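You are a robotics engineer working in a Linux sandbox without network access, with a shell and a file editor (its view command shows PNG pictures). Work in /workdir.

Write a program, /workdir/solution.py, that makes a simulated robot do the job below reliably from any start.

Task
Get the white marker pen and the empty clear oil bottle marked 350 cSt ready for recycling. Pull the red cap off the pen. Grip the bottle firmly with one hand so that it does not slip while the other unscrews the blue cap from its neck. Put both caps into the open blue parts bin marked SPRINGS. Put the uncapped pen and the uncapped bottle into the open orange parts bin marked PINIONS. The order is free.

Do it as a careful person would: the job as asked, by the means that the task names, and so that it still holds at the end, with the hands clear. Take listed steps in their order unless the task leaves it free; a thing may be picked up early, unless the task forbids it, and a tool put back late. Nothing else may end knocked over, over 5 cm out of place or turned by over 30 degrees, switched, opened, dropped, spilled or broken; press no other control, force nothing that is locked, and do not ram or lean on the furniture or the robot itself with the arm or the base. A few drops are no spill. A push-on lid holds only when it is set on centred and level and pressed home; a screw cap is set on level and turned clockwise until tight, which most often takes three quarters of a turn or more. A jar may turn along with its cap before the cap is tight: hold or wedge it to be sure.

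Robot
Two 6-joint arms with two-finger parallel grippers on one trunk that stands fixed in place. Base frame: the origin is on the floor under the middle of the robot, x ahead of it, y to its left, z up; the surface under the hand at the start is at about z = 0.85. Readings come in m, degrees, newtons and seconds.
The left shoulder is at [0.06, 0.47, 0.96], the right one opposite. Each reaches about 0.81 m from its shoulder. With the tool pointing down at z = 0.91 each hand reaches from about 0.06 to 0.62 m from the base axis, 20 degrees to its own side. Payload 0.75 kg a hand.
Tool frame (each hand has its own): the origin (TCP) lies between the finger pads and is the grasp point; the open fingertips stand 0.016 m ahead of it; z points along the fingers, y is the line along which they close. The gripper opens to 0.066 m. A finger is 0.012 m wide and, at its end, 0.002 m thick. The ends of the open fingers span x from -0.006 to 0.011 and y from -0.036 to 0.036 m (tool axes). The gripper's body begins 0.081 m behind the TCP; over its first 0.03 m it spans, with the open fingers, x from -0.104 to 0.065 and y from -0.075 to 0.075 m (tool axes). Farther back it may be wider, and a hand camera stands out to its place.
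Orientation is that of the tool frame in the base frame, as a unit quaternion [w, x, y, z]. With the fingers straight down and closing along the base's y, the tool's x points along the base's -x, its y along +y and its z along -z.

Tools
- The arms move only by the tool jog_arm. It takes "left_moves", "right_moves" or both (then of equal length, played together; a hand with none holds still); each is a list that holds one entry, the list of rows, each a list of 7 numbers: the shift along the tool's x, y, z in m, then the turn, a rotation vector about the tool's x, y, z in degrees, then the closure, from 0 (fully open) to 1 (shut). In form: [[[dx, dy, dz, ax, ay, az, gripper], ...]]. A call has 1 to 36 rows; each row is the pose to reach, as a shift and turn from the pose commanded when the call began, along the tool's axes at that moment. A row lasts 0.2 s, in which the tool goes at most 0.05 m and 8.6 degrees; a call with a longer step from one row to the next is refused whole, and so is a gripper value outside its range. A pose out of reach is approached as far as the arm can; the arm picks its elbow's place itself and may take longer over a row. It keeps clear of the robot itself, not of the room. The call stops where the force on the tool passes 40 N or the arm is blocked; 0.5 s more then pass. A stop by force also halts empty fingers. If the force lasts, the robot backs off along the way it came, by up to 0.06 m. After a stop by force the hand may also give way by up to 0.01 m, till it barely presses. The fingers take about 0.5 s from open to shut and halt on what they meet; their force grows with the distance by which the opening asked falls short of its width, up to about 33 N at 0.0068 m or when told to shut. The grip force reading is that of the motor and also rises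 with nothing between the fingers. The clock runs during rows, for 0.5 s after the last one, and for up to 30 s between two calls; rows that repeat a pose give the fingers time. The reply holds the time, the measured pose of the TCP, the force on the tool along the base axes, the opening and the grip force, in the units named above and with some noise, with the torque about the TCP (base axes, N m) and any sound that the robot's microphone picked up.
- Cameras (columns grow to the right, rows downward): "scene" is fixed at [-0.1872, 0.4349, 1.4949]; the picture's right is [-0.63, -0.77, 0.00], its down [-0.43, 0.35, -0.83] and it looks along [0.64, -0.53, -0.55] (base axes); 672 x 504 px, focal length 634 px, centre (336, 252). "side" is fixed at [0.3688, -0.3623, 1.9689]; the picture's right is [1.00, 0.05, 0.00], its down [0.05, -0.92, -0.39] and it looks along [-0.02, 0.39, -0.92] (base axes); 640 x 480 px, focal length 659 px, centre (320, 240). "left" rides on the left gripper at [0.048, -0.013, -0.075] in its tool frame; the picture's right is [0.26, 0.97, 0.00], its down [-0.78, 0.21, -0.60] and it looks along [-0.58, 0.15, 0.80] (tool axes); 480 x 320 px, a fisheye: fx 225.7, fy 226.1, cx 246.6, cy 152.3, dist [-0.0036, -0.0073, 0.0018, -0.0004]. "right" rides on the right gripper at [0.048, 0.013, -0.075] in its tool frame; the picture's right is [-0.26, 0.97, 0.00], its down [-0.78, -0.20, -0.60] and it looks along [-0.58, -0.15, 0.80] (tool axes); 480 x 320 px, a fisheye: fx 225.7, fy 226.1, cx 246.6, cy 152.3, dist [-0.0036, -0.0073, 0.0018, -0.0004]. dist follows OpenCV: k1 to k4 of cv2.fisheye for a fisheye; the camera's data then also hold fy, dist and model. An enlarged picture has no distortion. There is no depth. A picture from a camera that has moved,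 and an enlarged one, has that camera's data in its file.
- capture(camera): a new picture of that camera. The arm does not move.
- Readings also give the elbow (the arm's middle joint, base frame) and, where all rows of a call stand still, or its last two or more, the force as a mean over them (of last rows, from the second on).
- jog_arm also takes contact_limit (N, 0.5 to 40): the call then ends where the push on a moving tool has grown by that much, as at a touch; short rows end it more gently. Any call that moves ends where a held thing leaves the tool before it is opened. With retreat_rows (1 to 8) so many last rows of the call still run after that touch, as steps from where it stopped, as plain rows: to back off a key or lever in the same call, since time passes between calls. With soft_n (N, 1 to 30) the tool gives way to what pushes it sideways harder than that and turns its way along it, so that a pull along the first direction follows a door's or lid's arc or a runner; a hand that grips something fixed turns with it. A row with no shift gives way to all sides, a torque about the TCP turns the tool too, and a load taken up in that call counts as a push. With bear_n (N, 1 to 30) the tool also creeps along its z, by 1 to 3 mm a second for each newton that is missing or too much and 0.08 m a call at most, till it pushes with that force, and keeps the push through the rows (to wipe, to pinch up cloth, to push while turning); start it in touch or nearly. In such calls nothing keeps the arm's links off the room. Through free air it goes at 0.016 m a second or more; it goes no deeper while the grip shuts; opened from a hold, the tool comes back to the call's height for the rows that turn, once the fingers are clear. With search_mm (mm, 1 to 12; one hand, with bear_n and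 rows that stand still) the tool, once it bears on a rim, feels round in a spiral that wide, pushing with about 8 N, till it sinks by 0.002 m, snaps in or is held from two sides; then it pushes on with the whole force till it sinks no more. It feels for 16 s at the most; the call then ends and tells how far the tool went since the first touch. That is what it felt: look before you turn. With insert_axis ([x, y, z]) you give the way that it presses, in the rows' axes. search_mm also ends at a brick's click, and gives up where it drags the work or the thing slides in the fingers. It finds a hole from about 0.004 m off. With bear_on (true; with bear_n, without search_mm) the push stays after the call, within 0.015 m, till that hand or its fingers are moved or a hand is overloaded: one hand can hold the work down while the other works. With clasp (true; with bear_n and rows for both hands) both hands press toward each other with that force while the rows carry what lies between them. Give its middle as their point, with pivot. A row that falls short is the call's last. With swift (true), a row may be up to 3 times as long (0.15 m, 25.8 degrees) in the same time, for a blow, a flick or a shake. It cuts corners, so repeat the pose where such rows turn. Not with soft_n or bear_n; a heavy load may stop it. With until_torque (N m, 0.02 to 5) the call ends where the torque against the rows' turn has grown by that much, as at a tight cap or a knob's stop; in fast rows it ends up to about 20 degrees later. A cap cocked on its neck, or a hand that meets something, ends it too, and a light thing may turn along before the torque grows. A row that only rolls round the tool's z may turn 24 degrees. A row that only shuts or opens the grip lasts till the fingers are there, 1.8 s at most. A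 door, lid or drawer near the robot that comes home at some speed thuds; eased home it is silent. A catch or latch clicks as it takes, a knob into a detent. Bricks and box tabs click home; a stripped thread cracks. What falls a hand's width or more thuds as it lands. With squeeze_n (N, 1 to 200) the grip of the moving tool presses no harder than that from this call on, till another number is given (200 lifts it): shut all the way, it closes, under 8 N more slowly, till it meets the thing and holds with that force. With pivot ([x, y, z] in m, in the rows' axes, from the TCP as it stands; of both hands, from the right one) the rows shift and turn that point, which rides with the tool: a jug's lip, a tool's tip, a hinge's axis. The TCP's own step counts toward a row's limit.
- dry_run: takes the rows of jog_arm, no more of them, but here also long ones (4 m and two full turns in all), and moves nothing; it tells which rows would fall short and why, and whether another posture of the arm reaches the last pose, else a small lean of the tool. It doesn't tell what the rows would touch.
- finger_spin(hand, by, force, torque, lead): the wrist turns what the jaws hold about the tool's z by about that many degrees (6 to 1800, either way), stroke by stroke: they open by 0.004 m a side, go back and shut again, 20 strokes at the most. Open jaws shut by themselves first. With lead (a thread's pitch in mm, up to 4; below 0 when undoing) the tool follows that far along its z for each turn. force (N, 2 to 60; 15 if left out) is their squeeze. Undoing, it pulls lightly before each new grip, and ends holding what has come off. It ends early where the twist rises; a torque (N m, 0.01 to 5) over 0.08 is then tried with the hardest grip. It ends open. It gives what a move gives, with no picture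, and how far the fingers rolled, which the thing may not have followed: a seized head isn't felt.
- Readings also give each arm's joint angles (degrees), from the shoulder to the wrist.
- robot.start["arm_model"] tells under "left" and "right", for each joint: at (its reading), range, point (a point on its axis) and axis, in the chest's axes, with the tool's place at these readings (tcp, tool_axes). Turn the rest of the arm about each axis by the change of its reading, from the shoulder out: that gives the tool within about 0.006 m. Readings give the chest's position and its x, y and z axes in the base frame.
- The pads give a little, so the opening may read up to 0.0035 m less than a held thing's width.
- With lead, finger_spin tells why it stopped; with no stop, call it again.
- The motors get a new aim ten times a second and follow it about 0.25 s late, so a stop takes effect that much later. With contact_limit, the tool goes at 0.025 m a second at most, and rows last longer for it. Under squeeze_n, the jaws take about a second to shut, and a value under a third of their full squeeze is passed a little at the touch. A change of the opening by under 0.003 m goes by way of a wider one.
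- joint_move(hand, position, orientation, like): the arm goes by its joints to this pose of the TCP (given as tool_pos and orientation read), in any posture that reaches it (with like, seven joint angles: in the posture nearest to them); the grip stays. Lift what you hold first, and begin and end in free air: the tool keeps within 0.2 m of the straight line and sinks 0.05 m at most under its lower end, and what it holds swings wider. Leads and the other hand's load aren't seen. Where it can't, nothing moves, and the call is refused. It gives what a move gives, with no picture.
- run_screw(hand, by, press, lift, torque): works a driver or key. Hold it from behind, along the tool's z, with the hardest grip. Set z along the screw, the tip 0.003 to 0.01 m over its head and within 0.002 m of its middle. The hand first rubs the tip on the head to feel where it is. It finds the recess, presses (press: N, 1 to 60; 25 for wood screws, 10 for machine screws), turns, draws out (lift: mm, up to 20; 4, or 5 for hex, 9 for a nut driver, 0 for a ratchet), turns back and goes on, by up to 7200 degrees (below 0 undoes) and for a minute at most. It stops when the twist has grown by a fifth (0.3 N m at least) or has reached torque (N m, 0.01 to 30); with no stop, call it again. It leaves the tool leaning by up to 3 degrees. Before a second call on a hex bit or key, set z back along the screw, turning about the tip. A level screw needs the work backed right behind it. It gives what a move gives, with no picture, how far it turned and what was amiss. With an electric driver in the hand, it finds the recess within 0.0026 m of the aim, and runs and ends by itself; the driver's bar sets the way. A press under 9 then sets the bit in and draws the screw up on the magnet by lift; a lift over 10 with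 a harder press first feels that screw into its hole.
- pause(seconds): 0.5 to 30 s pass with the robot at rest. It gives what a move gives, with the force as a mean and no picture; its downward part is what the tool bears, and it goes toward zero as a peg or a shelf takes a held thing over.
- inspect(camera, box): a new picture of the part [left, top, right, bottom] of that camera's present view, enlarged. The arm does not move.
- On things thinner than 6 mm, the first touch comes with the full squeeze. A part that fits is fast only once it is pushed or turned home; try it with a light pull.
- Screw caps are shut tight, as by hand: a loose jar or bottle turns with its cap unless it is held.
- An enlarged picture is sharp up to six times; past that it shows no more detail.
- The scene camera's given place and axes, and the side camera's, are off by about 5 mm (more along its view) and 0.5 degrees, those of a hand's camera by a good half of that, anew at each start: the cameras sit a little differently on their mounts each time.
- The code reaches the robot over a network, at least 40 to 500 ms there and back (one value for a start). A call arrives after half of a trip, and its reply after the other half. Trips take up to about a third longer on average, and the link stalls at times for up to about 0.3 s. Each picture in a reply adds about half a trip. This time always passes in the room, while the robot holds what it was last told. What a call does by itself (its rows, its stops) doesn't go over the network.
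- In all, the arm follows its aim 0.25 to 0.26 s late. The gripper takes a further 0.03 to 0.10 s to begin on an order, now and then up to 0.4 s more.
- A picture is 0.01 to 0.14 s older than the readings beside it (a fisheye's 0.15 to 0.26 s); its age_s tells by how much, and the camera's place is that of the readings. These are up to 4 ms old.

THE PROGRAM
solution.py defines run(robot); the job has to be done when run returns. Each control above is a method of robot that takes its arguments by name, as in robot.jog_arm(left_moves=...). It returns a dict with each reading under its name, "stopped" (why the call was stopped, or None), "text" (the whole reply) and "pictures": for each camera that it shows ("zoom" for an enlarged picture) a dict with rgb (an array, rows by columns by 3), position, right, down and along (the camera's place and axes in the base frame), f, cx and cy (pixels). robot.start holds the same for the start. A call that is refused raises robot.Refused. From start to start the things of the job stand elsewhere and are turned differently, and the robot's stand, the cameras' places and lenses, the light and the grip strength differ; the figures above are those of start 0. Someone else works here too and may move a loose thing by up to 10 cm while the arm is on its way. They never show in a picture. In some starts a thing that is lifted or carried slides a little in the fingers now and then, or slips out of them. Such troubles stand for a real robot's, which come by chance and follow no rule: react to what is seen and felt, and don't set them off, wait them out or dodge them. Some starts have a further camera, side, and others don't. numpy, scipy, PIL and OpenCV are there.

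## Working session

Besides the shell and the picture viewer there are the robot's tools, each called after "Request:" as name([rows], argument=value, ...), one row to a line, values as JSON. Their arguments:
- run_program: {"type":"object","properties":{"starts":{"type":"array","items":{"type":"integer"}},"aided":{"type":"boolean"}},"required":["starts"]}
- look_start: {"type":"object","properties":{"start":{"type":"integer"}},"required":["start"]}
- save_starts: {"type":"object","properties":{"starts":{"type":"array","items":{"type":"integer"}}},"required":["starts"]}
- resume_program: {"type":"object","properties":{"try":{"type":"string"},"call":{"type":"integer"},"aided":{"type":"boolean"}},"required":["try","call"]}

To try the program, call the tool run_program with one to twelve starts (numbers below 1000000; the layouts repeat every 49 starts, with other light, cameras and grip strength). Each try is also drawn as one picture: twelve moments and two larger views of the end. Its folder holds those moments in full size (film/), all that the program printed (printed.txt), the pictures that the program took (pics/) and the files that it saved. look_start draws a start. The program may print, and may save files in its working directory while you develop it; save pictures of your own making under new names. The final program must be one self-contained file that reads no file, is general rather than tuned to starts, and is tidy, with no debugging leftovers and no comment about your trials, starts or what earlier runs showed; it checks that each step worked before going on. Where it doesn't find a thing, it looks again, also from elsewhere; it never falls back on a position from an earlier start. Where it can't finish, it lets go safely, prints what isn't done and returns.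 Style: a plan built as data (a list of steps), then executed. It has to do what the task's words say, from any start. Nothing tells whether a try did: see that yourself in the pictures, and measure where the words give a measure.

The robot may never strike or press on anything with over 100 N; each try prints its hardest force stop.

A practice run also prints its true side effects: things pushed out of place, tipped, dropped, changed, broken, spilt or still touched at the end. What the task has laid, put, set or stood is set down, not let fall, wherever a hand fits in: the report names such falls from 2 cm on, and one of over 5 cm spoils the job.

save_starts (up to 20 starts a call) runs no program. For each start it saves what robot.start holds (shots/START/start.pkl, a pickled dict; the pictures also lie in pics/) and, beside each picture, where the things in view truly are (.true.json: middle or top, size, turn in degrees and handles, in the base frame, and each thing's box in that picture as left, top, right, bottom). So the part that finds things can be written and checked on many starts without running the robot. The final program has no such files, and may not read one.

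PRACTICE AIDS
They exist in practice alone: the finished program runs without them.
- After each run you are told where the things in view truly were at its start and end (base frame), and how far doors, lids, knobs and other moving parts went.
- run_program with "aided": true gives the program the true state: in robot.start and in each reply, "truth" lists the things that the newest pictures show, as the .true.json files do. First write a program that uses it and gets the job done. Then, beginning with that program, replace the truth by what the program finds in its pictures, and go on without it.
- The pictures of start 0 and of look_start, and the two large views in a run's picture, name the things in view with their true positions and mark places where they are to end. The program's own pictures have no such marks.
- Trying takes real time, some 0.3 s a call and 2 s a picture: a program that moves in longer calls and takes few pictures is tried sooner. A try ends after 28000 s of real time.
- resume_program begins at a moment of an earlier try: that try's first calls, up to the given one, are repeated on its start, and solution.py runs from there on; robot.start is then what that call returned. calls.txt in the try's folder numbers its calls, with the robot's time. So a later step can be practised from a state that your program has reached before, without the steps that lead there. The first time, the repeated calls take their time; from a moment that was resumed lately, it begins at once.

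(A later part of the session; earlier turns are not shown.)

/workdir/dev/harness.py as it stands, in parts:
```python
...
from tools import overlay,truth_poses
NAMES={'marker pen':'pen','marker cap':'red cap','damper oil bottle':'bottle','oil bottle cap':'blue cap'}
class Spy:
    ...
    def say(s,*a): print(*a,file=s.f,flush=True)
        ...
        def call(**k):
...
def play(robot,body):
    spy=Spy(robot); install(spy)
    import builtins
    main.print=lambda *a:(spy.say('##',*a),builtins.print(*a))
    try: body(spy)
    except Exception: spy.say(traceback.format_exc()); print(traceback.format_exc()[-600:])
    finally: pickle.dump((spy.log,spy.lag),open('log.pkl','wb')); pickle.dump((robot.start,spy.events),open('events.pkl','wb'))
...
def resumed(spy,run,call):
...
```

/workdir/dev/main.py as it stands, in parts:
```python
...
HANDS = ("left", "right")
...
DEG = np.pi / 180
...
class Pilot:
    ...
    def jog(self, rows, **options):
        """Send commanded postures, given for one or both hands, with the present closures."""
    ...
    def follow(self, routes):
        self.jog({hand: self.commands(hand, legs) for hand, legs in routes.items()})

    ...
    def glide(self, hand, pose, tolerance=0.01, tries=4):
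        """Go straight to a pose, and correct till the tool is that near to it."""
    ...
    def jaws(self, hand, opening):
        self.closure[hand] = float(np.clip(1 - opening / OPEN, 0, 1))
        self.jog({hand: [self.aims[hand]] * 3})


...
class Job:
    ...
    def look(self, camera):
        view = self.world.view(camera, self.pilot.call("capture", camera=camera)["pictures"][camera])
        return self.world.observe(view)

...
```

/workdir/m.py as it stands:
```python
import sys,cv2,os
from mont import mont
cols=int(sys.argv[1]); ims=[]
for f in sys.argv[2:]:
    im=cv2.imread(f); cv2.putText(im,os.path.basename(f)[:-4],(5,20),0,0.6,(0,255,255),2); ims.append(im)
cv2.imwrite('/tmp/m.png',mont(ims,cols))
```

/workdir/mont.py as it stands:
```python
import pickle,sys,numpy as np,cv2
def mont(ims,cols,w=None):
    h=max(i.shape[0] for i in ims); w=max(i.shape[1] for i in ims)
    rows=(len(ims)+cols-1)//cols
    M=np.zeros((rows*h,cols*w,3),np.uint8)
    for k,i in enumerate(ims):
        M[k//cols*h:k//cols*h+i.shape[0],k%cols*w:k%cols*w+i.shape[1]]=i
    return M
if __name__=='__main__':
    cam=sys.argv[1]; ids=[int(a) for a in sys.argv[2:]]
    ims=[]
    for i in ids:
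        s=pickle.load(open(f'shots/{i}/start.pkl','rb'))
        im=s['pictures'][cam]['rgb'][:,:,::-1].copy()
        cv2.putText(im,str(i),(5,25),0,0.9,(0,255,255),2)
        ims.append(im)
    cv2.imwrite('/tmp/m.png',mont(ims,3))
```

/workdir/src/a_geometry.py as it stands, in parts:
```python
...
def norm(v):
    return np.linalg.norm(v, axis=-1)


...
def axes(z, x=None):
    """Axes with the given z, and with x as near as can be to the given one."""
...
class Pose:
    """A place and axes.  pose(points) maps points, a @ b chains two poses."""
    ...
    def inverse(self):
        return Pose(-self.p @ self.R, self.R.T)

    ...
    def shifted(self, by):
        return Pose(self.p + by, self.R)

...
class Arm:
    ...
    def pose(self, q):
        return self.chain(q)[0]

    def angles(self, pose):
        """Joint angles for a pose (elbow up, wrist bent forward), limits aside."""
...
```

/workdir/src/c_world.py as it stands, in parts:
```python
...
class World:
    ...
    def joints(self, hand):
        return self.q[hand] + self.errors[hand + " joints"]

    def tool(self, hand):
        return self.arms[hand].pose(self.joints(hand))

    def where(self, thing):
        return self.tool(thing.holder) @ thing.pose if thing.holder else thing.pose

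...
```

```bash
cd /workdir && cat runs/013_start0/log.txt | cut -c1-260; echo; grep RES runs/012_start0/log.txt | cut -c1-200; echo; cat runs/011_start0/log.txt | cut -c1-220
```

```text
   seen orange bin,bottle tool[0.  0.2 0.5] err bottle[-2.4 -2.6  1.5]
80  jog_arm R8 p[ 396  132 1011] F[16 25  4] w24.5 t142
RES turn q6 -85 sep 42.7 L [-3. -3. -3.] R [-2. -4. -3.] true 50.8 61 61 F -18 -1 w 0.0245 141.9 None
RES chest axes: [[1.0, 0.0, 0.0], [0.0, 1.0, 0.0], [0.0, 0.0, 1.0]]
81  jog_arm R8 p[ 394  128 1012] F[17 27  4] w24.5 t144
RES turn q6 -116 sep 43.4 L [-5. -6. -2.] R [-4. -7. -2.] true 50.4 61 61 F -20 0 w 0.0245 144.3 None
82  jog_arm R8 p[ 392  125 1012] F[ 7 18  0] w24.5 t147
RES turn q6 -147 sep 43.7 L [-7. -9. -2.] R [ -6. -11.  -1.] true 50.9 61 61 F -15 3 w 0.0245 146.8 None
83 jaws jog_arm R3 p[ 400  119 1011] F[11 14  1] w40.5 t148
84  jog_arm R18 p[ 399  118 1009] F[ 0 -2 -2] w40.5 t153
RES back q6 -27 sep 55.2 L [-1. -2. -3.] R [  1. -18.  -5.] true 51.6 61 62 F 1 -1 w 0.0405 152.8 None
85 jaws jog_arm R3 p[ 396  120 1011] F[-2  0  0] w23.2 t154
RES shut q6 -27 sep 55.3 L [-0. -1. -3.] R [ -2. -16.  -3.] true 51.7 64 64 F -0 -0 w 0.0232 154.4 None
86  jog_arm R8 p[ 397  115 1010] F[18 25  0] w23.0 t157
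RES turn q6 -68 sep 56.1 L [-3. -5. -3.] R [ -1. -21.  -4.] true 52.1 65 65 F -20 1 w 0.023 156.8 None

RES turn q6 -99 sep 43.0 true 50.9 -77.0 -18.0 60 61 T [0.0, 0.23, 0.05] w 0.0245
RES turn q6 -144 sep 43.6 true 52.1 -77.0 8.0 61 61 T [-0.28, 0.02, 0.15] w 0.0245
RES pull q6 -146 sep 43.4 true 51.7 -78.0 8.0 61 61 T [0.09, -0.09, -0.19] w 0.0245
RES relax q6 -144 sep 43.5 true 51.7 -77.0 8.0 61 61 T [0.34, 0.0, -0.16] w 0.0245
RES back q6 -24 sep 42.8 true 50.9 -77.0 8.0 61 61 T [-0.07, 0.11, 0.24] w 0.0405
RES shut q6 -24 sep 42.9 true 51.4 -78.0 8.0 60 61 T [0.08, -0.21, -0.25] w 0.0243
RES turn q6 -84 sep 43.5 true 52.2 -77.0 50.0 61 61 T [0.04, -0.02, -0.17] w 0.0243
RES turn q6 -144 sep 44.0 true 53.1 -77.0 150.0 61 61 T [0.18, -0.06, -0.36] w 0.0243
RES pull q6 -146 sep 44.5 true 52.6 -78.0 149.0 61 61 T [-0.03, -0.01, 0.11] w 0.0243
RES relax q6 -145 sep 44.1 true 53.1 -77.0 149.0 61 61 T [0.19, 0.12, 0.11] w 0.0243
RES back q6 -24 sep 42.3 true 53.1 -77.0 149.0 61 61 T [-0.22, 0.0, 0.25] w 0.0403
RES shut q6 -24 sep 42.3 true 53.0 -77.0 149.0 60 61 T [0.05, -0.25, -0.28] w 0.024
RES turn q6 -83 sep 42.9 true 53.9 -77.0 -172.0 61 61 T [-0.31, 0.02, 0.21] w 0.024
RES turn q6 -144 sep 42.9 true 53.1 -77.0 -129.0 61 61 T [-0.27, 0.05, 0.31] w 0.024
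RES pull q6 -146 sep 43.7 true 54.7 -77.0 -130.0 63 61 T [0.02, -0.07, -0.09] w 0.024
RES relax q6 -145 sep 43.5 true 53.5 -77.0 -130.0 62 61 T [0.07, 0.04, -0.07] w 0.024
RES back q6 -24 sep 42.2 true 53.5 -77.0 -131.0 62 62 T [-0.1, 0.21, 0.34] w 0.04
RES shut q6 -24 sep 41.9 true 53.9 -77.0 -136.0 61 63 T [0.03, -0.28, -0.28] w 0.0245
RES turn q6 -84 sep 42.0 true 53.9 -77.0 -33.0 61 61 T [-0.04, 0.22, 0.24] w 0.0245
RES turn q6 -143 sep 42.0 true 53.9 -77.0 8.0 61 58 T [0.25, -0.02, -0.31] w 0.0245
RES pull q6 -145 sep 42.4 true 55.2 -77.0 8.0 63 58 T [-0.08, 0.05, 0.18] w 0.0245
RES relax q6 -144 sep 43.6 true 55.7 -76.0 8.0 63 58 T [0.03, 0.09, 0.04] w 0.0245
RES back q6 -24 sep 43.1 true 56.0 -77.0 -3.0 61 76 T [0.21, -0.04, -0.27] w 0.0405
RES shut q6 -24 sep 43.0 true 56.4 -77.0 -3.0 61 76 T [-0.04, -0.18, -0.1] w 0.0243
RES turn q6 -85 sep 42.9 true 56.6 -77.0 38.0 61 79 T [-0.26, 0.11, 0.33] w 0.0243
RES turn q6 -144 sep 42.7 true 55.5 -77.0 171.0 61 65 T [-0.06, -0.15, -0.1] w 0.0243
RES pull q6 -146 sep 43.0 true 55.9 -77.0 172.0 64 66 T [-0.15, 0.06, 0.31] w 0.0243
RES relax q6 -145 sep 44.9 true 57.8 -76.0 171.0 64 65 T [0.2, -0.06, -0.3] w 0.0243
RES back q6 -24 sep 41.1 true 56.4 -77.0 180.0 64 77 T [0.14, -0.08, -0.22] w 0.0403
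RES shut q6 -24 sep 41.1 true 56.1 -77.0 158.0 63 68 T [-0.03, -0.21, -0.11] w 0.0232
RES turn q6 -84 sep 40.8 true 54.9 -77.0 -165.0 62 60 T [0.12, 0.0, -0.22] w 0.0232
RES turn q6 -144 sep 40.4 true 55.7 -79.0 -123.0 59 53 T [0.16, 0.04, -0.15] w 0.0232
RES pull q6 -146 sep 40.4 true 54.4 -79.0 -123.0 60 53 T [0.07, -0.01, 0.02] w 0.0232
RES relax q6 -144 sep 43.0 true 58.4 -79.0 -123.0 60 53 T [0.23, -0.08, -0.21] w 0.0232
RES back q6 -24 sep 41.7 true 52.8 -79.0 -134.0 60 60 T [-0.01, -0.11, 0.02] w 0.0403
RES shut q6 -24 sep 41.7 true 53.3 -79.0 -134.0 59 59 T [0.07, -0.29, -0.26] w 0.0243
RES turn q6 -82 sep 41.7 true 53.2 -69.0 -126.0 61 61 T [0.15, 0.35, -0.64] w 0.0243
RES turn q6 -143 sep 41.6 true 53.2 -68.0 -126.0 61 61 T [-0.29, 0.37, 0.14] w 0.0243
RES pull q6 -145 sep 41.5 true 53.9 -69.0 -127.0 61 61 T [0.03, 0.18, -0.18] w 0.024
RES relax q6 -145 sep 43.7 true 55.4 -68.0 -125.0 62 61 T [0.11, 0.05, -0.07] w 0.024

   seen bottle[2 4 0],orange bin[0 2 0],blue bin[-2 -3  0],pen[ 0 -4  0] err pen[-0.1 -4.3  0.5] err bottle[1.9 3.7 0. ]
   seen  tool[0. 0. 0.]
   seen bottle[ 0 -2  0],orange bin[ 1 -2  0],blue bin tool[-2.   4.2  3.6] err bottle[2.1 1.8 0.1]
   seen bottle,orange bin,blue bin,pen err pen[ 1.4 -4.5  0.4] err bottle[2.6 1.5 0. ]
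1 uncap>pick>park>travel jog_arm L12 p[ 378  586 1115] F[-12  -4  -9] w66.0 t4
2 uncap>pick>take>travel jog_arm R17 p[ 510 -148  914] F[-19 -11  -1] w33.0 t8
3 uncap>pick>take>confirm>look capture right 
   seen blue bin[-3  0  0],pen[-2 -1  0] tool[ -0.4 -11.   -2.1] err pen[-0.7 -5.5  0.4]
4 uncap>pick>take>glide jog_arm R3 p[ 510 -125  896] F[0 0 6] w33.0 t10
   off [ 1.2 -3.2 -0.3] 0.5deg
5 uncap>pick>take>confirm>look capture right 
   seen blue bin,pen tool[-0.7  0.1 -0.8] err pen[-0.9 -5.6  0.4]
6 uncap>pick>take>glide jog_arm R3 p[ 510 -115  877] F[3 2 6] w33.0 t12
7 uncap>pick>take>glide jog_arm R3 p[ 510 -114  876] F[-18 -12   0] w33.0 t14
   off [ 1.  -1.  -0.7] 0.4deg
8 uncap>pick>take>glide jog_arm R3 p[ 509 -110  870] F[-8 -7  3] w33.0 t15
   off [0.  0.2 0.6] 0.2deg
9 uncap>pick>take>jaws jog_arm R3 p[ 510 -109  870] F[-18 -11   1] w15.8 t17
10 uncap>pick>glide jog_arm R3 p[ 506 -110  882] F[ 0  0 -9] w15.8 t18
11 uncap>pick>glide jog_arm R3 p[ 509 -108  901] F[ 9  6 -7] w15.8 t20
   off [-0.2  0.8  1.3] 0.4deg
12 uncap>pick>confirm>look capture right 
   seen blue bin,pen[ 1 -2  0] tool[ 0.4 -0.   0.1] err pen[-0.4 -6.   0.4]
13 uncap>travel jog_arm R7 p[ 397 -111  954] F[16 10 -2] w15.8 t24
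14 uncap>glide jog_arm R3 p[ 395 -109  957] F[-10  -7  -5] w15.8 t26
   off [-0.1  0.2  4. ] 0.5deg
15 uncap>confirm>look capture right 
   seen blue bin,pen[-2  0 -1] tool[-1.5 -0.  -0.3] err pen[-1.5 -3.5  1.5]
16 uncap>take>travel jog_arm L18 p[398  -9 984] F[-16  16  -4] w33.0 t31
17 uncap>take>confirm>look capture left 
   seen orange bin[-1  1  0],blue bin,pen tool[-0.1 -0.3  0.4] err pen[-2.  -6.4 -0.1]
18 uncap>take>glide jog_arm L3 p[405 -28 962] F[-14  15  -1] w33.0 t33
   off [-0.3 -0.2 -0.4] 0.2deg
19 uncap>take>confirm>look capture left 
   seen orange bin,blue bin MISSING pen tool[-0.7 -0.6 -0.4] err pen[-2.1 -6.3 -0.1]
20 uncap>take>glide jog_arm L3 p[405 -41 946] F[-14  17   0] w33.0 t35
   off [-0.4  0.7 -0.9] 0.3deg
21 uncap>take>glide jog_arm L3 p[406 -48 942] F[-13  17  -1] w33.0 t36
   off [ 0.4 -0.5  0.2] 0.1deg
22 uncap>take>jaws jog_arm L3 p[406 -48 942] F[-12  15   0] w15.5 t38
23 uncap jog_arm L4 p[416 -11 925] F[ 16 -17  -3] w15.2 R4 p[ 386 -146  957] F[17 10 -1] w15.8 | heard: pop t40
24 uncap>look capture left 
   seen blue bin tool[-0.5  0.4 -1.7] err pen[-1.9 -4.7 -1.5] err red cap[-3.4 -5.1  0.4]
25 uncap inspect left 
26 uncap>look capture right 
   seen red cap,blue bin tool[ 0.2 -0.  -0.1] err pen[-1.8 -5.7 -1.5] err red cap[-3.6 -2.7  1.5]
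27 uncap inspect right 
28 stow>make_way>travel jog_arm L4 p[416  -9 983] F[-2  2 -9] w15.2 t44
29 stow>travel jog_arm R22 p[ 321 -147  952] F[-7 -7  0] w15.8 t50
30 stow>travel jog_arm R1 p[ 321 -147  942] F[-12 -13  -4] w15.8 t51
31 stow>confirm>look capture right 
   seen red cap[-2  3  1],blue bin tool[-2.2  2.6  0.8] err pen[-1.7 -5.9 -1.1] err red cap[-4.8 -2.6  0.7]
32 stow>glide jog_arm R3 p[ 325 -149  912] F[-4 -2  2] w15.8 t53
   off [ 0.2 -0.7 -0.4] 0.3deg
33 stow>confirm>look capture right 
   seen red cap,blue bin tool[-0.3  0.1  0. ] err pen[-1.4 -5.7 -1.2] err red cap[-4.8 -2.5  1.3]
34 stow>glide jog_arm R3 p[ 326 -149  887] F[2 1 6] w15.8 t55
35 stow>glide jog_arm R3 p[ 324 -149  884] F[2 2 6] w15.8 t56
   off [-0.8 -0.4 -0.3] 0.3deg
36 stow>glide jog_arm R3 p[ 326 -148  873] F[2 1 7] w15.8 t58
   off [0.4 0.2 0.8] 0.2deg
37 stow>jaws jog_arm R3 p[ 326 -149  872] F[2 0 5] w24.8 t60
38 stow>glide jog_arm R4 p[ 323 -150  892] F[  0   0 -10] w24.8 t61
   off [ -2.   -1.6 -10.7] 1.5deg
39 stow>glide jog_arm R4 p[ 324 -148  943] F[-1  1 -8] w24.8 t63
   off [-0.7  0.3  0.2] 0.4deg
40 stow>look capture right 
   seen red cap,blue bin tool[ 0.2  0.  -0.2] err pen[-1.5 -5.8 -1.7] err red cap[-4.6 -2.5  0.7]
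41 stow>make_way>park>travel jog_arm R14 p[ 380 -577 1134] F[-12   5 -10] w24.8 t68
42 stow>travel jog_arm L22 p[ 407   71 1028] F[ -4   6 -10] w15.2 t73
43 stow>travel jog_arm L18 p[405 113 940] F[-13  21  -4] w15.2 t78
44 stow>confirm>look capture left 
   seen orange bin tool[ 0.3 -3.2 -0.5] err pen[ 2.7  5.3 -3.8]
45 stow>glide jog_arm L3 p[408 115 916] F[ 2 -5  6] w15.2 t79
   off [ 1.5 -0.6  1.8] 0.6deg
46 stow>confirm>look capture left 
   seen orange bin tool[ 0.  -0.1 -0.1] err pen[ 2.4  4.8 -3.7]
47 stow>glide jog_arm L3 p[408 114 886] F[ 3 -5  5] w15.2 t81
48 stow>glide jog_arm L3 p[405 116 881] F[  7 -12  -2] w15.2 t83
49 stow>glide jog_arm L3 p[405 116 881] F[ 3 -5 -6] w15.2 t84
50 stow>glide jog_arm L3 p[406 117 883] F[ 2 -7 -6] w15.2 t86
   off [ 0.4  1.3 -3. ] 0.5deg
51 stow>glide jog_arm L3 p[407 115 878] F[  9 -13   2] w15.2 t87
52 stow>glide jog_arm L3 p[405 115 878] F[-9 17 -2] w15.2 t88
53 stow>glide jog_arm L3 p[407 116 879] F[-6  6  2] w15.2 t90
   off [ 0.7 -0.2  5.1] 0.6deg
54 stow>jaws jog_arm L3 p[407 116 880] F[ 2 -3  1] w24.3 t92
55 stow>glide jog_arm L3 p[404 118 891] F[-1  3 -9] w24.3 t93
   off [ -1.7   2.2 -13.6] 1.7deg
56 stow>glide jog_arm L4 p[406 115 944] F[-1  4 -9] w24.3 t95
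   off [-0.5 -0.8 -0.4] 0.6deg
57 stow>look capture left 
   seen orange bin tool[ 0.1  0.  -0. ]
58 uncap>pick>take>travel jog_arm L22 p[ 439  274 1013] F[18  0 -3] w62.2 t102
59 uncap>pick>take>travel jog_arm L11 p[451 313 931] F[-12   0   5] w62.2 t105
60 uncap>pick>take>confirm>look capture left 
   seen bottle,orange bin tool[-1.4 -0.5 -4.4] err bottle[-0.9  1.   0.4]
61 uncap>pick>take>glide jog_arm L3 p[460 283 921] F[-13   2   5] w62.2 t107
   off [-0.9 -1.  -0.6] 0.2deg
62 uncap>pick>take>confirm>look capture left 
   seen bottle,orange bin tool[-0.2 -0.5 -0.2] err bottle[-1.2  0.5  0.5]
63 uncap>pick>take>glide jog_arm L3 p[471 264 918] F[-12   2   6] w62.2 t109
   off [ 1.1 -0.2 -1.3] 0.2deg
64 uncap>pick>take>glide jog_arm L3 p[473 256 919] F[-13   3   6] w62.2 t110
   off [0.  0.1 0.3] 0.1deg
65 uncap>pick>take>jaws jog_arm L3 p[474 256 918] F[-8  2  5] w34.5 t112
66 uncap>pick>glide jog_arm L3 p[474 256 943] F[ 12   0 -10] w34.5 t113
   off [-0.1 -0.6 -5.2] 0.6deg
67 uncap>pick>confirm>look capture left 
   seen bottle,orange bin MISSING blue bin tool[ 0.1 -0.2  0.5] err bottle[-1.4  0.7  0.7]
68 uncap>travel jog_arm L21 p[393 174 998] F[-14  10  -5] w34.5 t122
69 uncap>glide jog_arm L3 p[393 172 993] F[-12   7  -4] w34.5 t124
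   off [ 1.  -0.3  1. ] 0.5deg
70 uncap>confirm>look capture left 
   seen bottle[-1 -1  1],orange bin tool[-1.2 -1.3  1.3] err bottle[-1.7 -1.6  0.9]
71 uncap>take>travel jog_arm R20 p[ 401   84 1033] F[-15 -16  -2] w51.7 t129
72 uncap>take>confirm>look capture right 
   seen bottle,orange bin tool[-1.8  1.2  0.6] err bottle[-1.5 -1.3  1.3]
73 uncap>take>glide jog_arm R3 p[ 399  106 1027] F[-15 -19  -1] w51.7 t131
74 uncap>take>glide jog_arm R3 p[ 400  110 1029] F[-18 -18  -3] w51.7 t132
   off [-1.6  1.4 -0.1] 0.5deg
75 uncap>take>confirm>look capture right 
   seen bottle,orange bin tool[0.  0.2 0.5] err bottle[-1.4 -1.6  1.5]
76 uncap>take>glide jog_arm R3 p[ 399  125 1020] F[-15 -21  -2] w51.7 t135
77 uncap>take>glide jog_arm R3 p[ 400  128 1019] F[-12 -16   0] w51.7 t136
   off [0.2 0.2 0.7] 0.5deg
78 uncap>take>glide jog_arm R3 p[ 399  134 1014] F[-19 -23  -3] w51.7 t138
   off [ 0.2 -1.  -0.6] 0.2deg
79 uncap>take>jaws jog_arm R3 p[ 398  136 1014] F[-2 -4  4] w24.5 t139
80 uncap finger_spin R0 p[ 398  132 1019] F[-21 -25   1] w24.3 STOP the arm has no room for the strokes  t176
## clock: 175.6
left_tool_pos: [0.3935, 0.1704, 0.9916]
left_orientation: [0.089, 0.684, 0.696, -0.199]
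left_ft_force: [-1.2, 2.2, 1.2]
left_ft_torque: [-0.04, 0.02, -0.04]
left_gripper_width: 0.0348
left_grasp_force: 33.4
left_joint angles: [31.2, 14.3, 0.0, 88.0, 25.6, 74.4, -64.0]
left_elbow: [0.1732, 0.4021, 1.2361]
right_tool_pos: [0.3982, 0.1322, 1.0186]
right_orientation: [-0.5, 0.844, 0.186, 0.063]
right_ft_force: [-21.0, -24.7, 1.0]
right_ft_torque: [0.3, 0.03, -0.31]
right_gripper_width: 0.0243
right_grasp_force: 33.1
right_joint angles: [50.5, 45.7, 0.0, 46.2, 52.4, 50.6, -175.2]
right_elbow: [0.223, -0.272, 1.127]
chest position: [0.0003, 0.0, 0.9601]
chest axes: [[1.0, 0.0, 0.0], [0.0, 1.0, 0.0], [0.0, 0.0, 1.0]]
fingers rolled: -81.0
strokes: 5
stopped: the arm has no room for the strokes
Traceback (most recent call last):
  File "/workdir/dev/harness.py", line 59, in play
    try: body(spy)
         ~~~~^^^^^
  File "solution.py", line 9, in body
    job.uncap('bottle'); job.stow('blue cap','blue bin'); job.stow('bottle','orange bin')
    ~~~~~~~~~^^^^^^^^^^
  File "/workdir/dev/main.py", line 1204, in uncap
    pilot.follow({h: [pilot.line(h, world.tool(h).shifted(pose.R[:, 2] * PULL * (1 if h == "right" else -1)))]
                      ~~~~~~~~~~^^^^^^^^^^^^^^^^^^^^^^^^^^^^^^^^^^^^^^^^^^^^^^^^^^^^^^^^^^^^^^^^^^^^^^^^^^^^^
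  File "/workdir/dev/main.py", line 1085, in line
    raise Trouble(f"the {hand} arm can't go straight to its aim")
main.Trouble: the right arm can't go straight to its aim
```

View /workdir/start0/pics/000_scene.png

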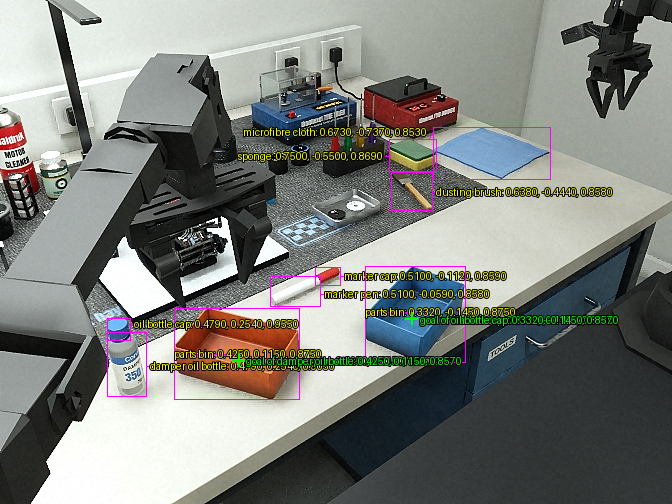

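```bash
cd /workdir && cat > solution.py <<'EOF'
import sys; sys.path.insert(0,'/workdir/dev')
from harness import *
def body(robot):
    job=resumed(robot,'011_start0',79); w=job.world; P=job.pilot; h='right'; B=w.things['bottle']; axis=w.where(B).R[:,2]; p0={k:w.tool(k).p for k in HANDS}
    inner=w.where(B).inverse()@w.tool(h)
    def rep(s):
        T={t['name']:t for t in robot.truth}; b,c=T['damper oil bottle'],T['oil bottle cap']; r=robot.log[-1][2]
        robot.say('RES',s,'q6 %.0f'%(w.q[h][5]/DEG),'sep %.1f'%(1000*(w.tool(h).p-w.tool('left').p)@axis),'L',((w.tool('left').p-p0['left'])*1000).round(),'R',((w.tool(h).p-p0[h])*1000).round(),'true %.1f'%(1000*norm(np.array(b['centre'])-c['centre'])),b['tilt'],c['tilt'],'F %.0f %.0f'%(axis@r['right_ft_force'],axis@r['left_ft_force']),'w',w.opening[h],r['clock'],r['stopped'])
    def go(base,d,a):
        rows={}
        for k in HANDS:
            arm=w.arms[k]; g=arm.angles(arm.pose(base[k]).shifted(axis*d*(1 if k==h else -1)))
            if k==h: g[5]=base[k][5]+a*DEG
            n=max(3,int(abs(a*DEG+base[h][5]-P.aims[h][5])/(7*DEG))+1)
            rows[k]=list(np.linspace(P.aims[k],g,n+1)[1:])
        P.jog(rows)
    base=dict(P.aims)
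    go(base,0,-100); rep('turn')
    for d in (.008,.016,.024,0): go(base,d,-100); rep(f'pull{d}')
    for k in range(3):
        P.jaws(h,.045); rep('open')
        q=w.joints(h); g=q.copy(); g[5]=60*DEG; P.follow({h:[list(np.linspace(q,g,16)[1:])]}); rep('back')
        job.look(h)
        t=w.where(B)@inner; t=Pose(t.p,axes(t.R[:,2],w.tool(h).R[:,0])); P.glide(h,t,.0015,3); rep('glide')
        P.jaws(h,0); rep('shut'); base=dict(P.aims)
        for a in range(-35,-211,-35):
            go(base,.016,a); rep('turn')
            if (w.tool(h).p-w.tool('left').p)@axis>.06: 
                job.look('left'); P.call('inspect',camera='left',box=[140,40,360,260]); P.call('inspect',camera='right',box=[140,40,360,260]); return
        go(base,0,-210); rep('relax')
def run(robot): play(robot,body)
EOF
```

```text
(no output)
```

Request:
resume_program(try="011_start0", call=79, aided=true)

```text
start 0: the program ran to its end; ended at 148 s after 4 calls; force stops 1, the hardest at 40 N; side effects: oil is still touched; oil/cap is still touched; picture: runs/014_start0/film.png
truly, at the start (base frame, m): marker pen middle [0.51, -0.059, 0.858], turned 0.0 degrees; marker cap middle [0.51, -0.112, 0.859], turned 0.0 degrees; parts bin middle [0.332, -0.145, 0.875], turned 18.0 degrees; parts bin middle [0.425, 0.115, 0.875], turned 121.0 degrees; damper oil bottle middle [0.479, 0.254, 0.905], turned -52.0 degrees; oil bottle cap middle [0.479, 0.254, 0.955], turned -52.0 degrees; microfibre cloth middle [0.673, -0.737, 0.853], its own corners [[0.563, -0.644, 0.853], [0.578, -0.841, 0.853], [0.776, -0.827, 0.856], [0.761, -0.63, 0.853]], 100% lying open; dusting brush middle [0.638, -0.444, 0.858], turned -20.0 degrees; sponge middle [0.75, -0.55, 0.869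]
truly, at the end (base frame, m): marker pen middle [0.411, 0.131, 0.862], turned 124.0 degrees; marker cap middle [0.329, -0.152, 0.863], turned 100.0 degrees; parts bin middle [0.332, -0.145, 0.875], turned 18.0 degrees; parts bin middle [0.425, 0.115, 0.875], turned 121.0 degrees; damper oil bottle middle [0.382, 0.182, 0.968], turned -81.0 degrees; oil bottle cap middle [0.387, 0.137, 0.994], turned 12.0 degrees; rear axle middle [0.649, 0.042, 0.904], turned to 0.0 degrees (shut 0.0, open 360.0); wheel hub middle [0.649, 0.004, 0.904], turned to 0.0 degrees (shut 0.0, open 360.0); pinion gear middle [0.671, 0.017, 0.907], turned to -0.0 degrees (shut 0.0, open 360.0); plus battery plug middle [0.722, 0.085, 0.913], turned -69.0 degrees; plus battery lead middle [0.753, 0.078, 0.914]; car stand middle [0.74, 0.056, 0.877], turned -90.0 degrees; minus battery lead middle [0.751, 0.069, 0.903]; cleaning swab middle [0.715, 0.302, 0.855], turned -22.0 degrees; model car chassis middle [0.773, 0.05, 0.918], turned -90.0 degrees; battery pack middle [0.65, 0.47, 0.862], turned -83.0 degrees
truly, parts that move: rear axle turns from 0 (shut) to 360 (open) degrees: 0 at the start, 0 to 0 on the way, 0 at the end; wheel hub turns from 0 (shut) to 360 (open) degrees: 0 at the start, 0 to 0 on the way, 0 at the end; pinion gear turns from 0 (shut) to 360 (open) degrees: -0 at the start, -0 to -0 on the way, -0 at the end
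          ~~^^^^^^^^^^^^^
  File "solution.py", line 16, in go
    P.jog(rows)
    ~~~~~^^^^^^
  File "/workdir/dev/harness.py", line 52, in jg
    b={h:(p.aims[h].copy(),p.world.q[h].copy()) for h in rows}; jog(p,rows,**k)
                                                                ~~~^^^^^^^^^^^^
  File "/workdir/dev/main.py", line 1073, in jog
    raise Trouble(f"a move was stopped: {stopped}")
main.Trouble: a move was stopped: stopped in row 2 (right hand): the force on the tool passed its limit at 40 N (the readings are from after the stop); the commanded pose is now the measured one
```

```bash
cd /workdir && cat runs/014_start0/log.txt | cut -c1-260 | head -20
```

```text
   seen orange bin,bottle tool[0.  0.2 0.5] err bottle[-2.4 -2.6  1.5]
80  jog_arm L15 p[395 173 992] F[-4  4 -1] w34.5 R15 p[ 399  136 1014] F[4 2 6] w24.5 t143
RES turn q6 -153 sep 43.6 L [ 1.  1. -1.] R [ 1.  0. -0.] true 51.7 61 61 F 2 -5 w 0.0245 143.4 None
81  jog_arm L3 p[390 172 986] F[ 6 -9  2] w34.5 R3 p[ 395  135 1008] F[10 17  2] w24.5 t145
RES pull0.008 q6 -154 sep 43.6 L [-4.  1. -7.] R [-3. -0. -6.] true 51.7 61 61 F -13 9 w 0.0245 144.9 None
82  jog_arm L3 p[386 170 980] F[ 12 -18   3] w34.5 R3 p[ 391  133 1002] F[19 34 -1] w24.5 t146
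RES pull0.016 q6 -154 sep 44.0 L [ -8.  -1. -12.] R [ -7.  -3. -12.] true 50.9 61 61 F -28 18 w 0.0245 146.3 None
83  jog_arm L3 p[384 170 979] F[-8  2 -5] w34.5 R3 p[ 389  132 1001] F[-14 -14   1] w24.5 STOP stopped in row 2 (right hand): the force on the tool passed its limit at 40 N (the readings are from after the stop); the commanded pose is now the measured one t148
Traceback (most recent call last):
  File "/workdir/dev/harness.py", line 59, in play
    try: body(spy)
         ~~~~^^^^^
  File "solution.py", line 19, in body
    for d in (.008,.016,.024,0): go(base,d,-100); rep(f'pull{d}')
                                 ~~^^^^^^^^^^^^^
  File "solution.py", line 16, in go
    P.jog(rows)
    ~~~~~^^^^^^
  File "/workdir/dev/harness.py", line 52, in jg
    b={h:(p.aims[h].copy(),p.world.q[h].copy()) for h in rows}; jog(p,rows,**k)
```

```bash
cd /workdir && sed -i 's/axis\*d\*(1 if k==h else -1)/axis*d*(.15 if k==h else -1)/; s/for d in (.008,.016,.024,0)/for d in (.015,.025,0)/; s/go(base,.016,a)/go(base,.022,a)/' solution.py && grep -n "axis\*d\|for d in\|go(base" solution.py | cut -c1-150
```

```text
9:    def go(base,d,a):
12:            arm=w.arms[k]; g=arm.angles(arm.pose(base[k]).shifted(axis*d*(.15 if k==h else -1)))
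18:    go(base,0,-100); rep('turn')
19:    for d in (.015,.025,0): go(base,d,-100); rep(f'pull{d}')
27:            go(base,.022,a); rep('turn')
30:        go(base,0,-210); rep('relax')
```

Request:
resume_program(try="011_start0", call=79, aided=true)

```text
start 0: the program ran to its end; ended at 176 s after 20 calls; force stops 0; side effects: oil is still touched; oil/cap is still touched; picture: runs/015_start0/film.png
truly, at the start (base frame, m): marker pen middle [0.51, -0.059, 0.858], turned 0.0 degrees; marker cap middle [0.51, -0.112, 0.859], turned 0.0 degrees; parts bin middle [0.332, -0.145, 0.875], turned 18.0 degrees; parts bin middle [0.425, 0.115, 0.875], turned 121.0 degrees; damper oil bottle middle [0.479, 0.254, 0.905], turned -52.0 degrees; oil bottle cap middle [0.479, 0.254, 0.955], turned -52.0 degrees; microfibre cloth middle [0.673, -0.737, 0.853], its own corners [[0.563, -0.644, 0.853], [0.578, -0.841, 0.853], [0.776, -0.827, 0.856], [0.761, -0.63, 0.853]], 100% lying open; dusting brush middle [0.638, -0.444, 0.858], turned -20.0 degrees; sponge middle [0.75, -0.55, 0.869]
truly, at the end (base frame, m): marker pen middle [0.411, 0.131, 0.862], turned 124.0 degrees; marker cap middle [0.329, -0.152, 0.863], turned 100.0 degrees; parts bin middle [0.332, -0.145, 0.875], turned 18.0 degrees; parts bin middle [0.425, 0.115, 0.875], turned 121.0 degrees; damper oil bottle middle [0.39, 0.199, 0.972], turned -77.0 degrees; oil bottle cap middle [0.39, 0.138, 1.013], turned -172.0 degrees; rear axle middle [0.649, 0.042, 0.904], turned to 0.0 degrees (shut 0.0, open 360.0); wheel hub middle [0.649, 0.004, 0.904], turned to 0.0 degrees (shut 0.0, open 360.0); pinion gear middle [0.671, 0.017, 0.907], turned to -0.0 degrees (shut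 0.0, open 360.0); plus battery plug middle [0.722, 0.085, 0.913], turned -69.0 degrees; cleaning swab middle [0.715, 0.302, 0.855], turned -22.0 degrees; plus battery lead middle [0.753, 0.078, 0.914]; car stand middle [0.74, 0.056, 0.877], turned -90.0 degrees; model car chassis middle [0.773, 0.05, 0.918], turned -90.0 degrees; battery pack middle [0.65, 0.47, 0.862], turned -83.0 degrees; gear grease lid middle [0.792, 0.156, 0.884], turned -87.0 degrees
truly, parts that move: rear axle turns from 0 (shut) to 360 (open) degrees: 0 at the start, 0 to 0 on the way, 0 at the end; wheel hub turns from 0 (shut) to 360 (open) degrees: 0 at the start, 0 to 0 on the way, 0 at the end; pinion gear turns from 0 (shut) to 360 (open) degrees: -0 at the start, -0 to -0 on the way, -0 at the end
```

```bash
cd /workdir && grep "RES\|seen\|STOP\|heard\|off " runs/015_start0/log.txt | cut -c1-200
```

```text
   seen orange bin,bottle tool[0.  0.2 0.5] err bottle[-2.4 -2.6  1.5]
RES turn q6 -154 sep 43.6 L [ 0.  1. -1.] R [ 1. -0. -0.] true 52.1 61 61 F 10 -5 w 0.0245 143.6 None
RES pull0.015 q6 -154 sep 43.7 L [-5.  3. -8.] R [-4.  2. -7.] true 51.4 60 60 F -3 19 w 0.0245 145.0 None
RES pull0.025 q6 -154 sep 43.9 L [ -9.   4. -10.] R [-8.  3. -9.] true 51.4 60 60 F -11 24 w 0.0245 146.5 None
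RES pull0 q6 -154 sep 43.8 L [-2.  3. -4.] R [-1.  1. -4.] true 51.6 61 61 F 12 -15 w 0.0245 147.9 None
RES open q6 -154 sep 40.9 L [-2. -0. -3.] R [-0.  1. -4.] true 51.6 61 61 F 10 -12 w 0.0455 149.5 None
RES back q6 62 sep 39.9 L [-2. -1. -2.] R [ 0.  1. -4.] true 51.7 61 61 F 11 -6 w 0.0455 157.4 None
   seen orange bin,bottle tool[ 2.1 -0.1  0.1] err bottle[-1.6 -2.6  1.1]
   off [-0.1 -0.5  1.2] 0.2deg
RES glide q6 60 sep 42.7 L [-3. -3. -2.] R [-3. -3. -1.] true 50.9 61 61 F -5 -3 w 0.0455 162.3 None
RES shut q6 61 sep 43.6 L [-3. -3. -2.] R [-2. -2.  2.] true 52.4 58 58 F -2 -3 w 0.024 164.0 None
RES turn q6 26 sep 44.4 L [-9.  1. -5.] R [-9.  1. -2.] true 52.3 57 58 F -16 25 w 0.024 166.0 None
RES turn q6 -9 sep 44.8 L [-8.  2. -6.] R [-8.  1. -4.] true 52.3 58 58 F -22 20 w 0.024 167.8 None
RES turn q6 -45 sep 45.3 L [-9.  2. -6.] R [-7. -0. -5.] true 52.3 58 58 F -24 19 w 0.024 169.9 None
RES turn q6 -79 sep 46.2 L [-9.  2. -6.] R [-7. -1. -5.] true 53.1 58 58 F -13 17 w 0.024 171.7 None
RES turn q6 -115 sep 63.8 L [ -2.  14. -10.] R [-2. -3.  3.] true 70.2 60 60 F -14 5 w 0.024 173.7 None
   seen orange bin,red cap[ 0  0 -2] MISSING bottle tool[ 0.   0.6 -0.1] err red cap[-4.2 -4.8 -1.2] err bottle[-2.1 -2.1  1.3]
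```

```bash
cd /workdir && ls runs/015_start0 runs/015_start0/pics 2>/dev/null | head -30; ls runs/011_start0/pics | head -50; python3 - <<'EOF'
import pickle
for i in range(49):
    s=pickle.load(open(f'shots/{i}/start.pkl','rb')); print(i,'side' in s['pictures'],end='; ')
EOF
```

```text
runs/015_start0:
calls.txt
events.pkl
film
film.png
log.pkl
log.txt
ov
pics
printed.txt
solution.py

runs/015_start0/pics:
112_right.json
112_right.png
124_left.json
124_left.png
125_zoom.json
125_zoom.png
126_zoom.json
126_zoom.png
000_left.json
000_left.png
000_right.json
000_right.png
000_scene.json
000_scene.png
000_side.json
000_side.png
004_right.json
004_right.png
006_right.json
006_right.png
015_right.json
015_right.png
019_right.json
019_right.png
022_left.json
022_left.png
024_left.json
024_left.png
030_left.json
030_left.png
031_zoom.json
031_zoom.png
032_right.json
032_right.png
033_zoom.json
033_zoom.png
039_right.json
039_right.png
041_right.json
041_right.png
050_right.json
050_right.png
056_left.json
056_left.png
059_left.json
059_left.png
072_left.json
072_left.png
076_left.json
076_left.png
078_left.json
078_left.png
085_left.json
085_left.png
089_left.json
089_left.png
092_right.json
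092_right.png
0 True; 1 True; 2 True; 3 True; 4 True; 5 True; 6 True; 7 True; 8 True; 9 True; 10 True; 11 True; 12 True; 13 True; 14 True; 15 True; 16 True; 17 True; 18 True; 19 True; 20 True; 21 True; 22 True; 23 True; 24 True; 25 True; 26 True; 27 True; 28 True; 29 True; 30 True; 31 True; 32 True; 33 True; 34 True; 35 True; 36 True; 37 True; 38 True; 39 True; 40 True; 41 True; 42 True; 43 True; 44 True; 45 True; 46 True; 47 True; 48 True; 
```

```bash
cd /workdir && python3 m.py 2 runs/015_start0/pics/124_left.png runs/015_start0/pics/125_zoom.png runs/015_start0/pics/126_zoom.png runs/011_start0/pics/031_zoom.png
```

```text
(no output)
```

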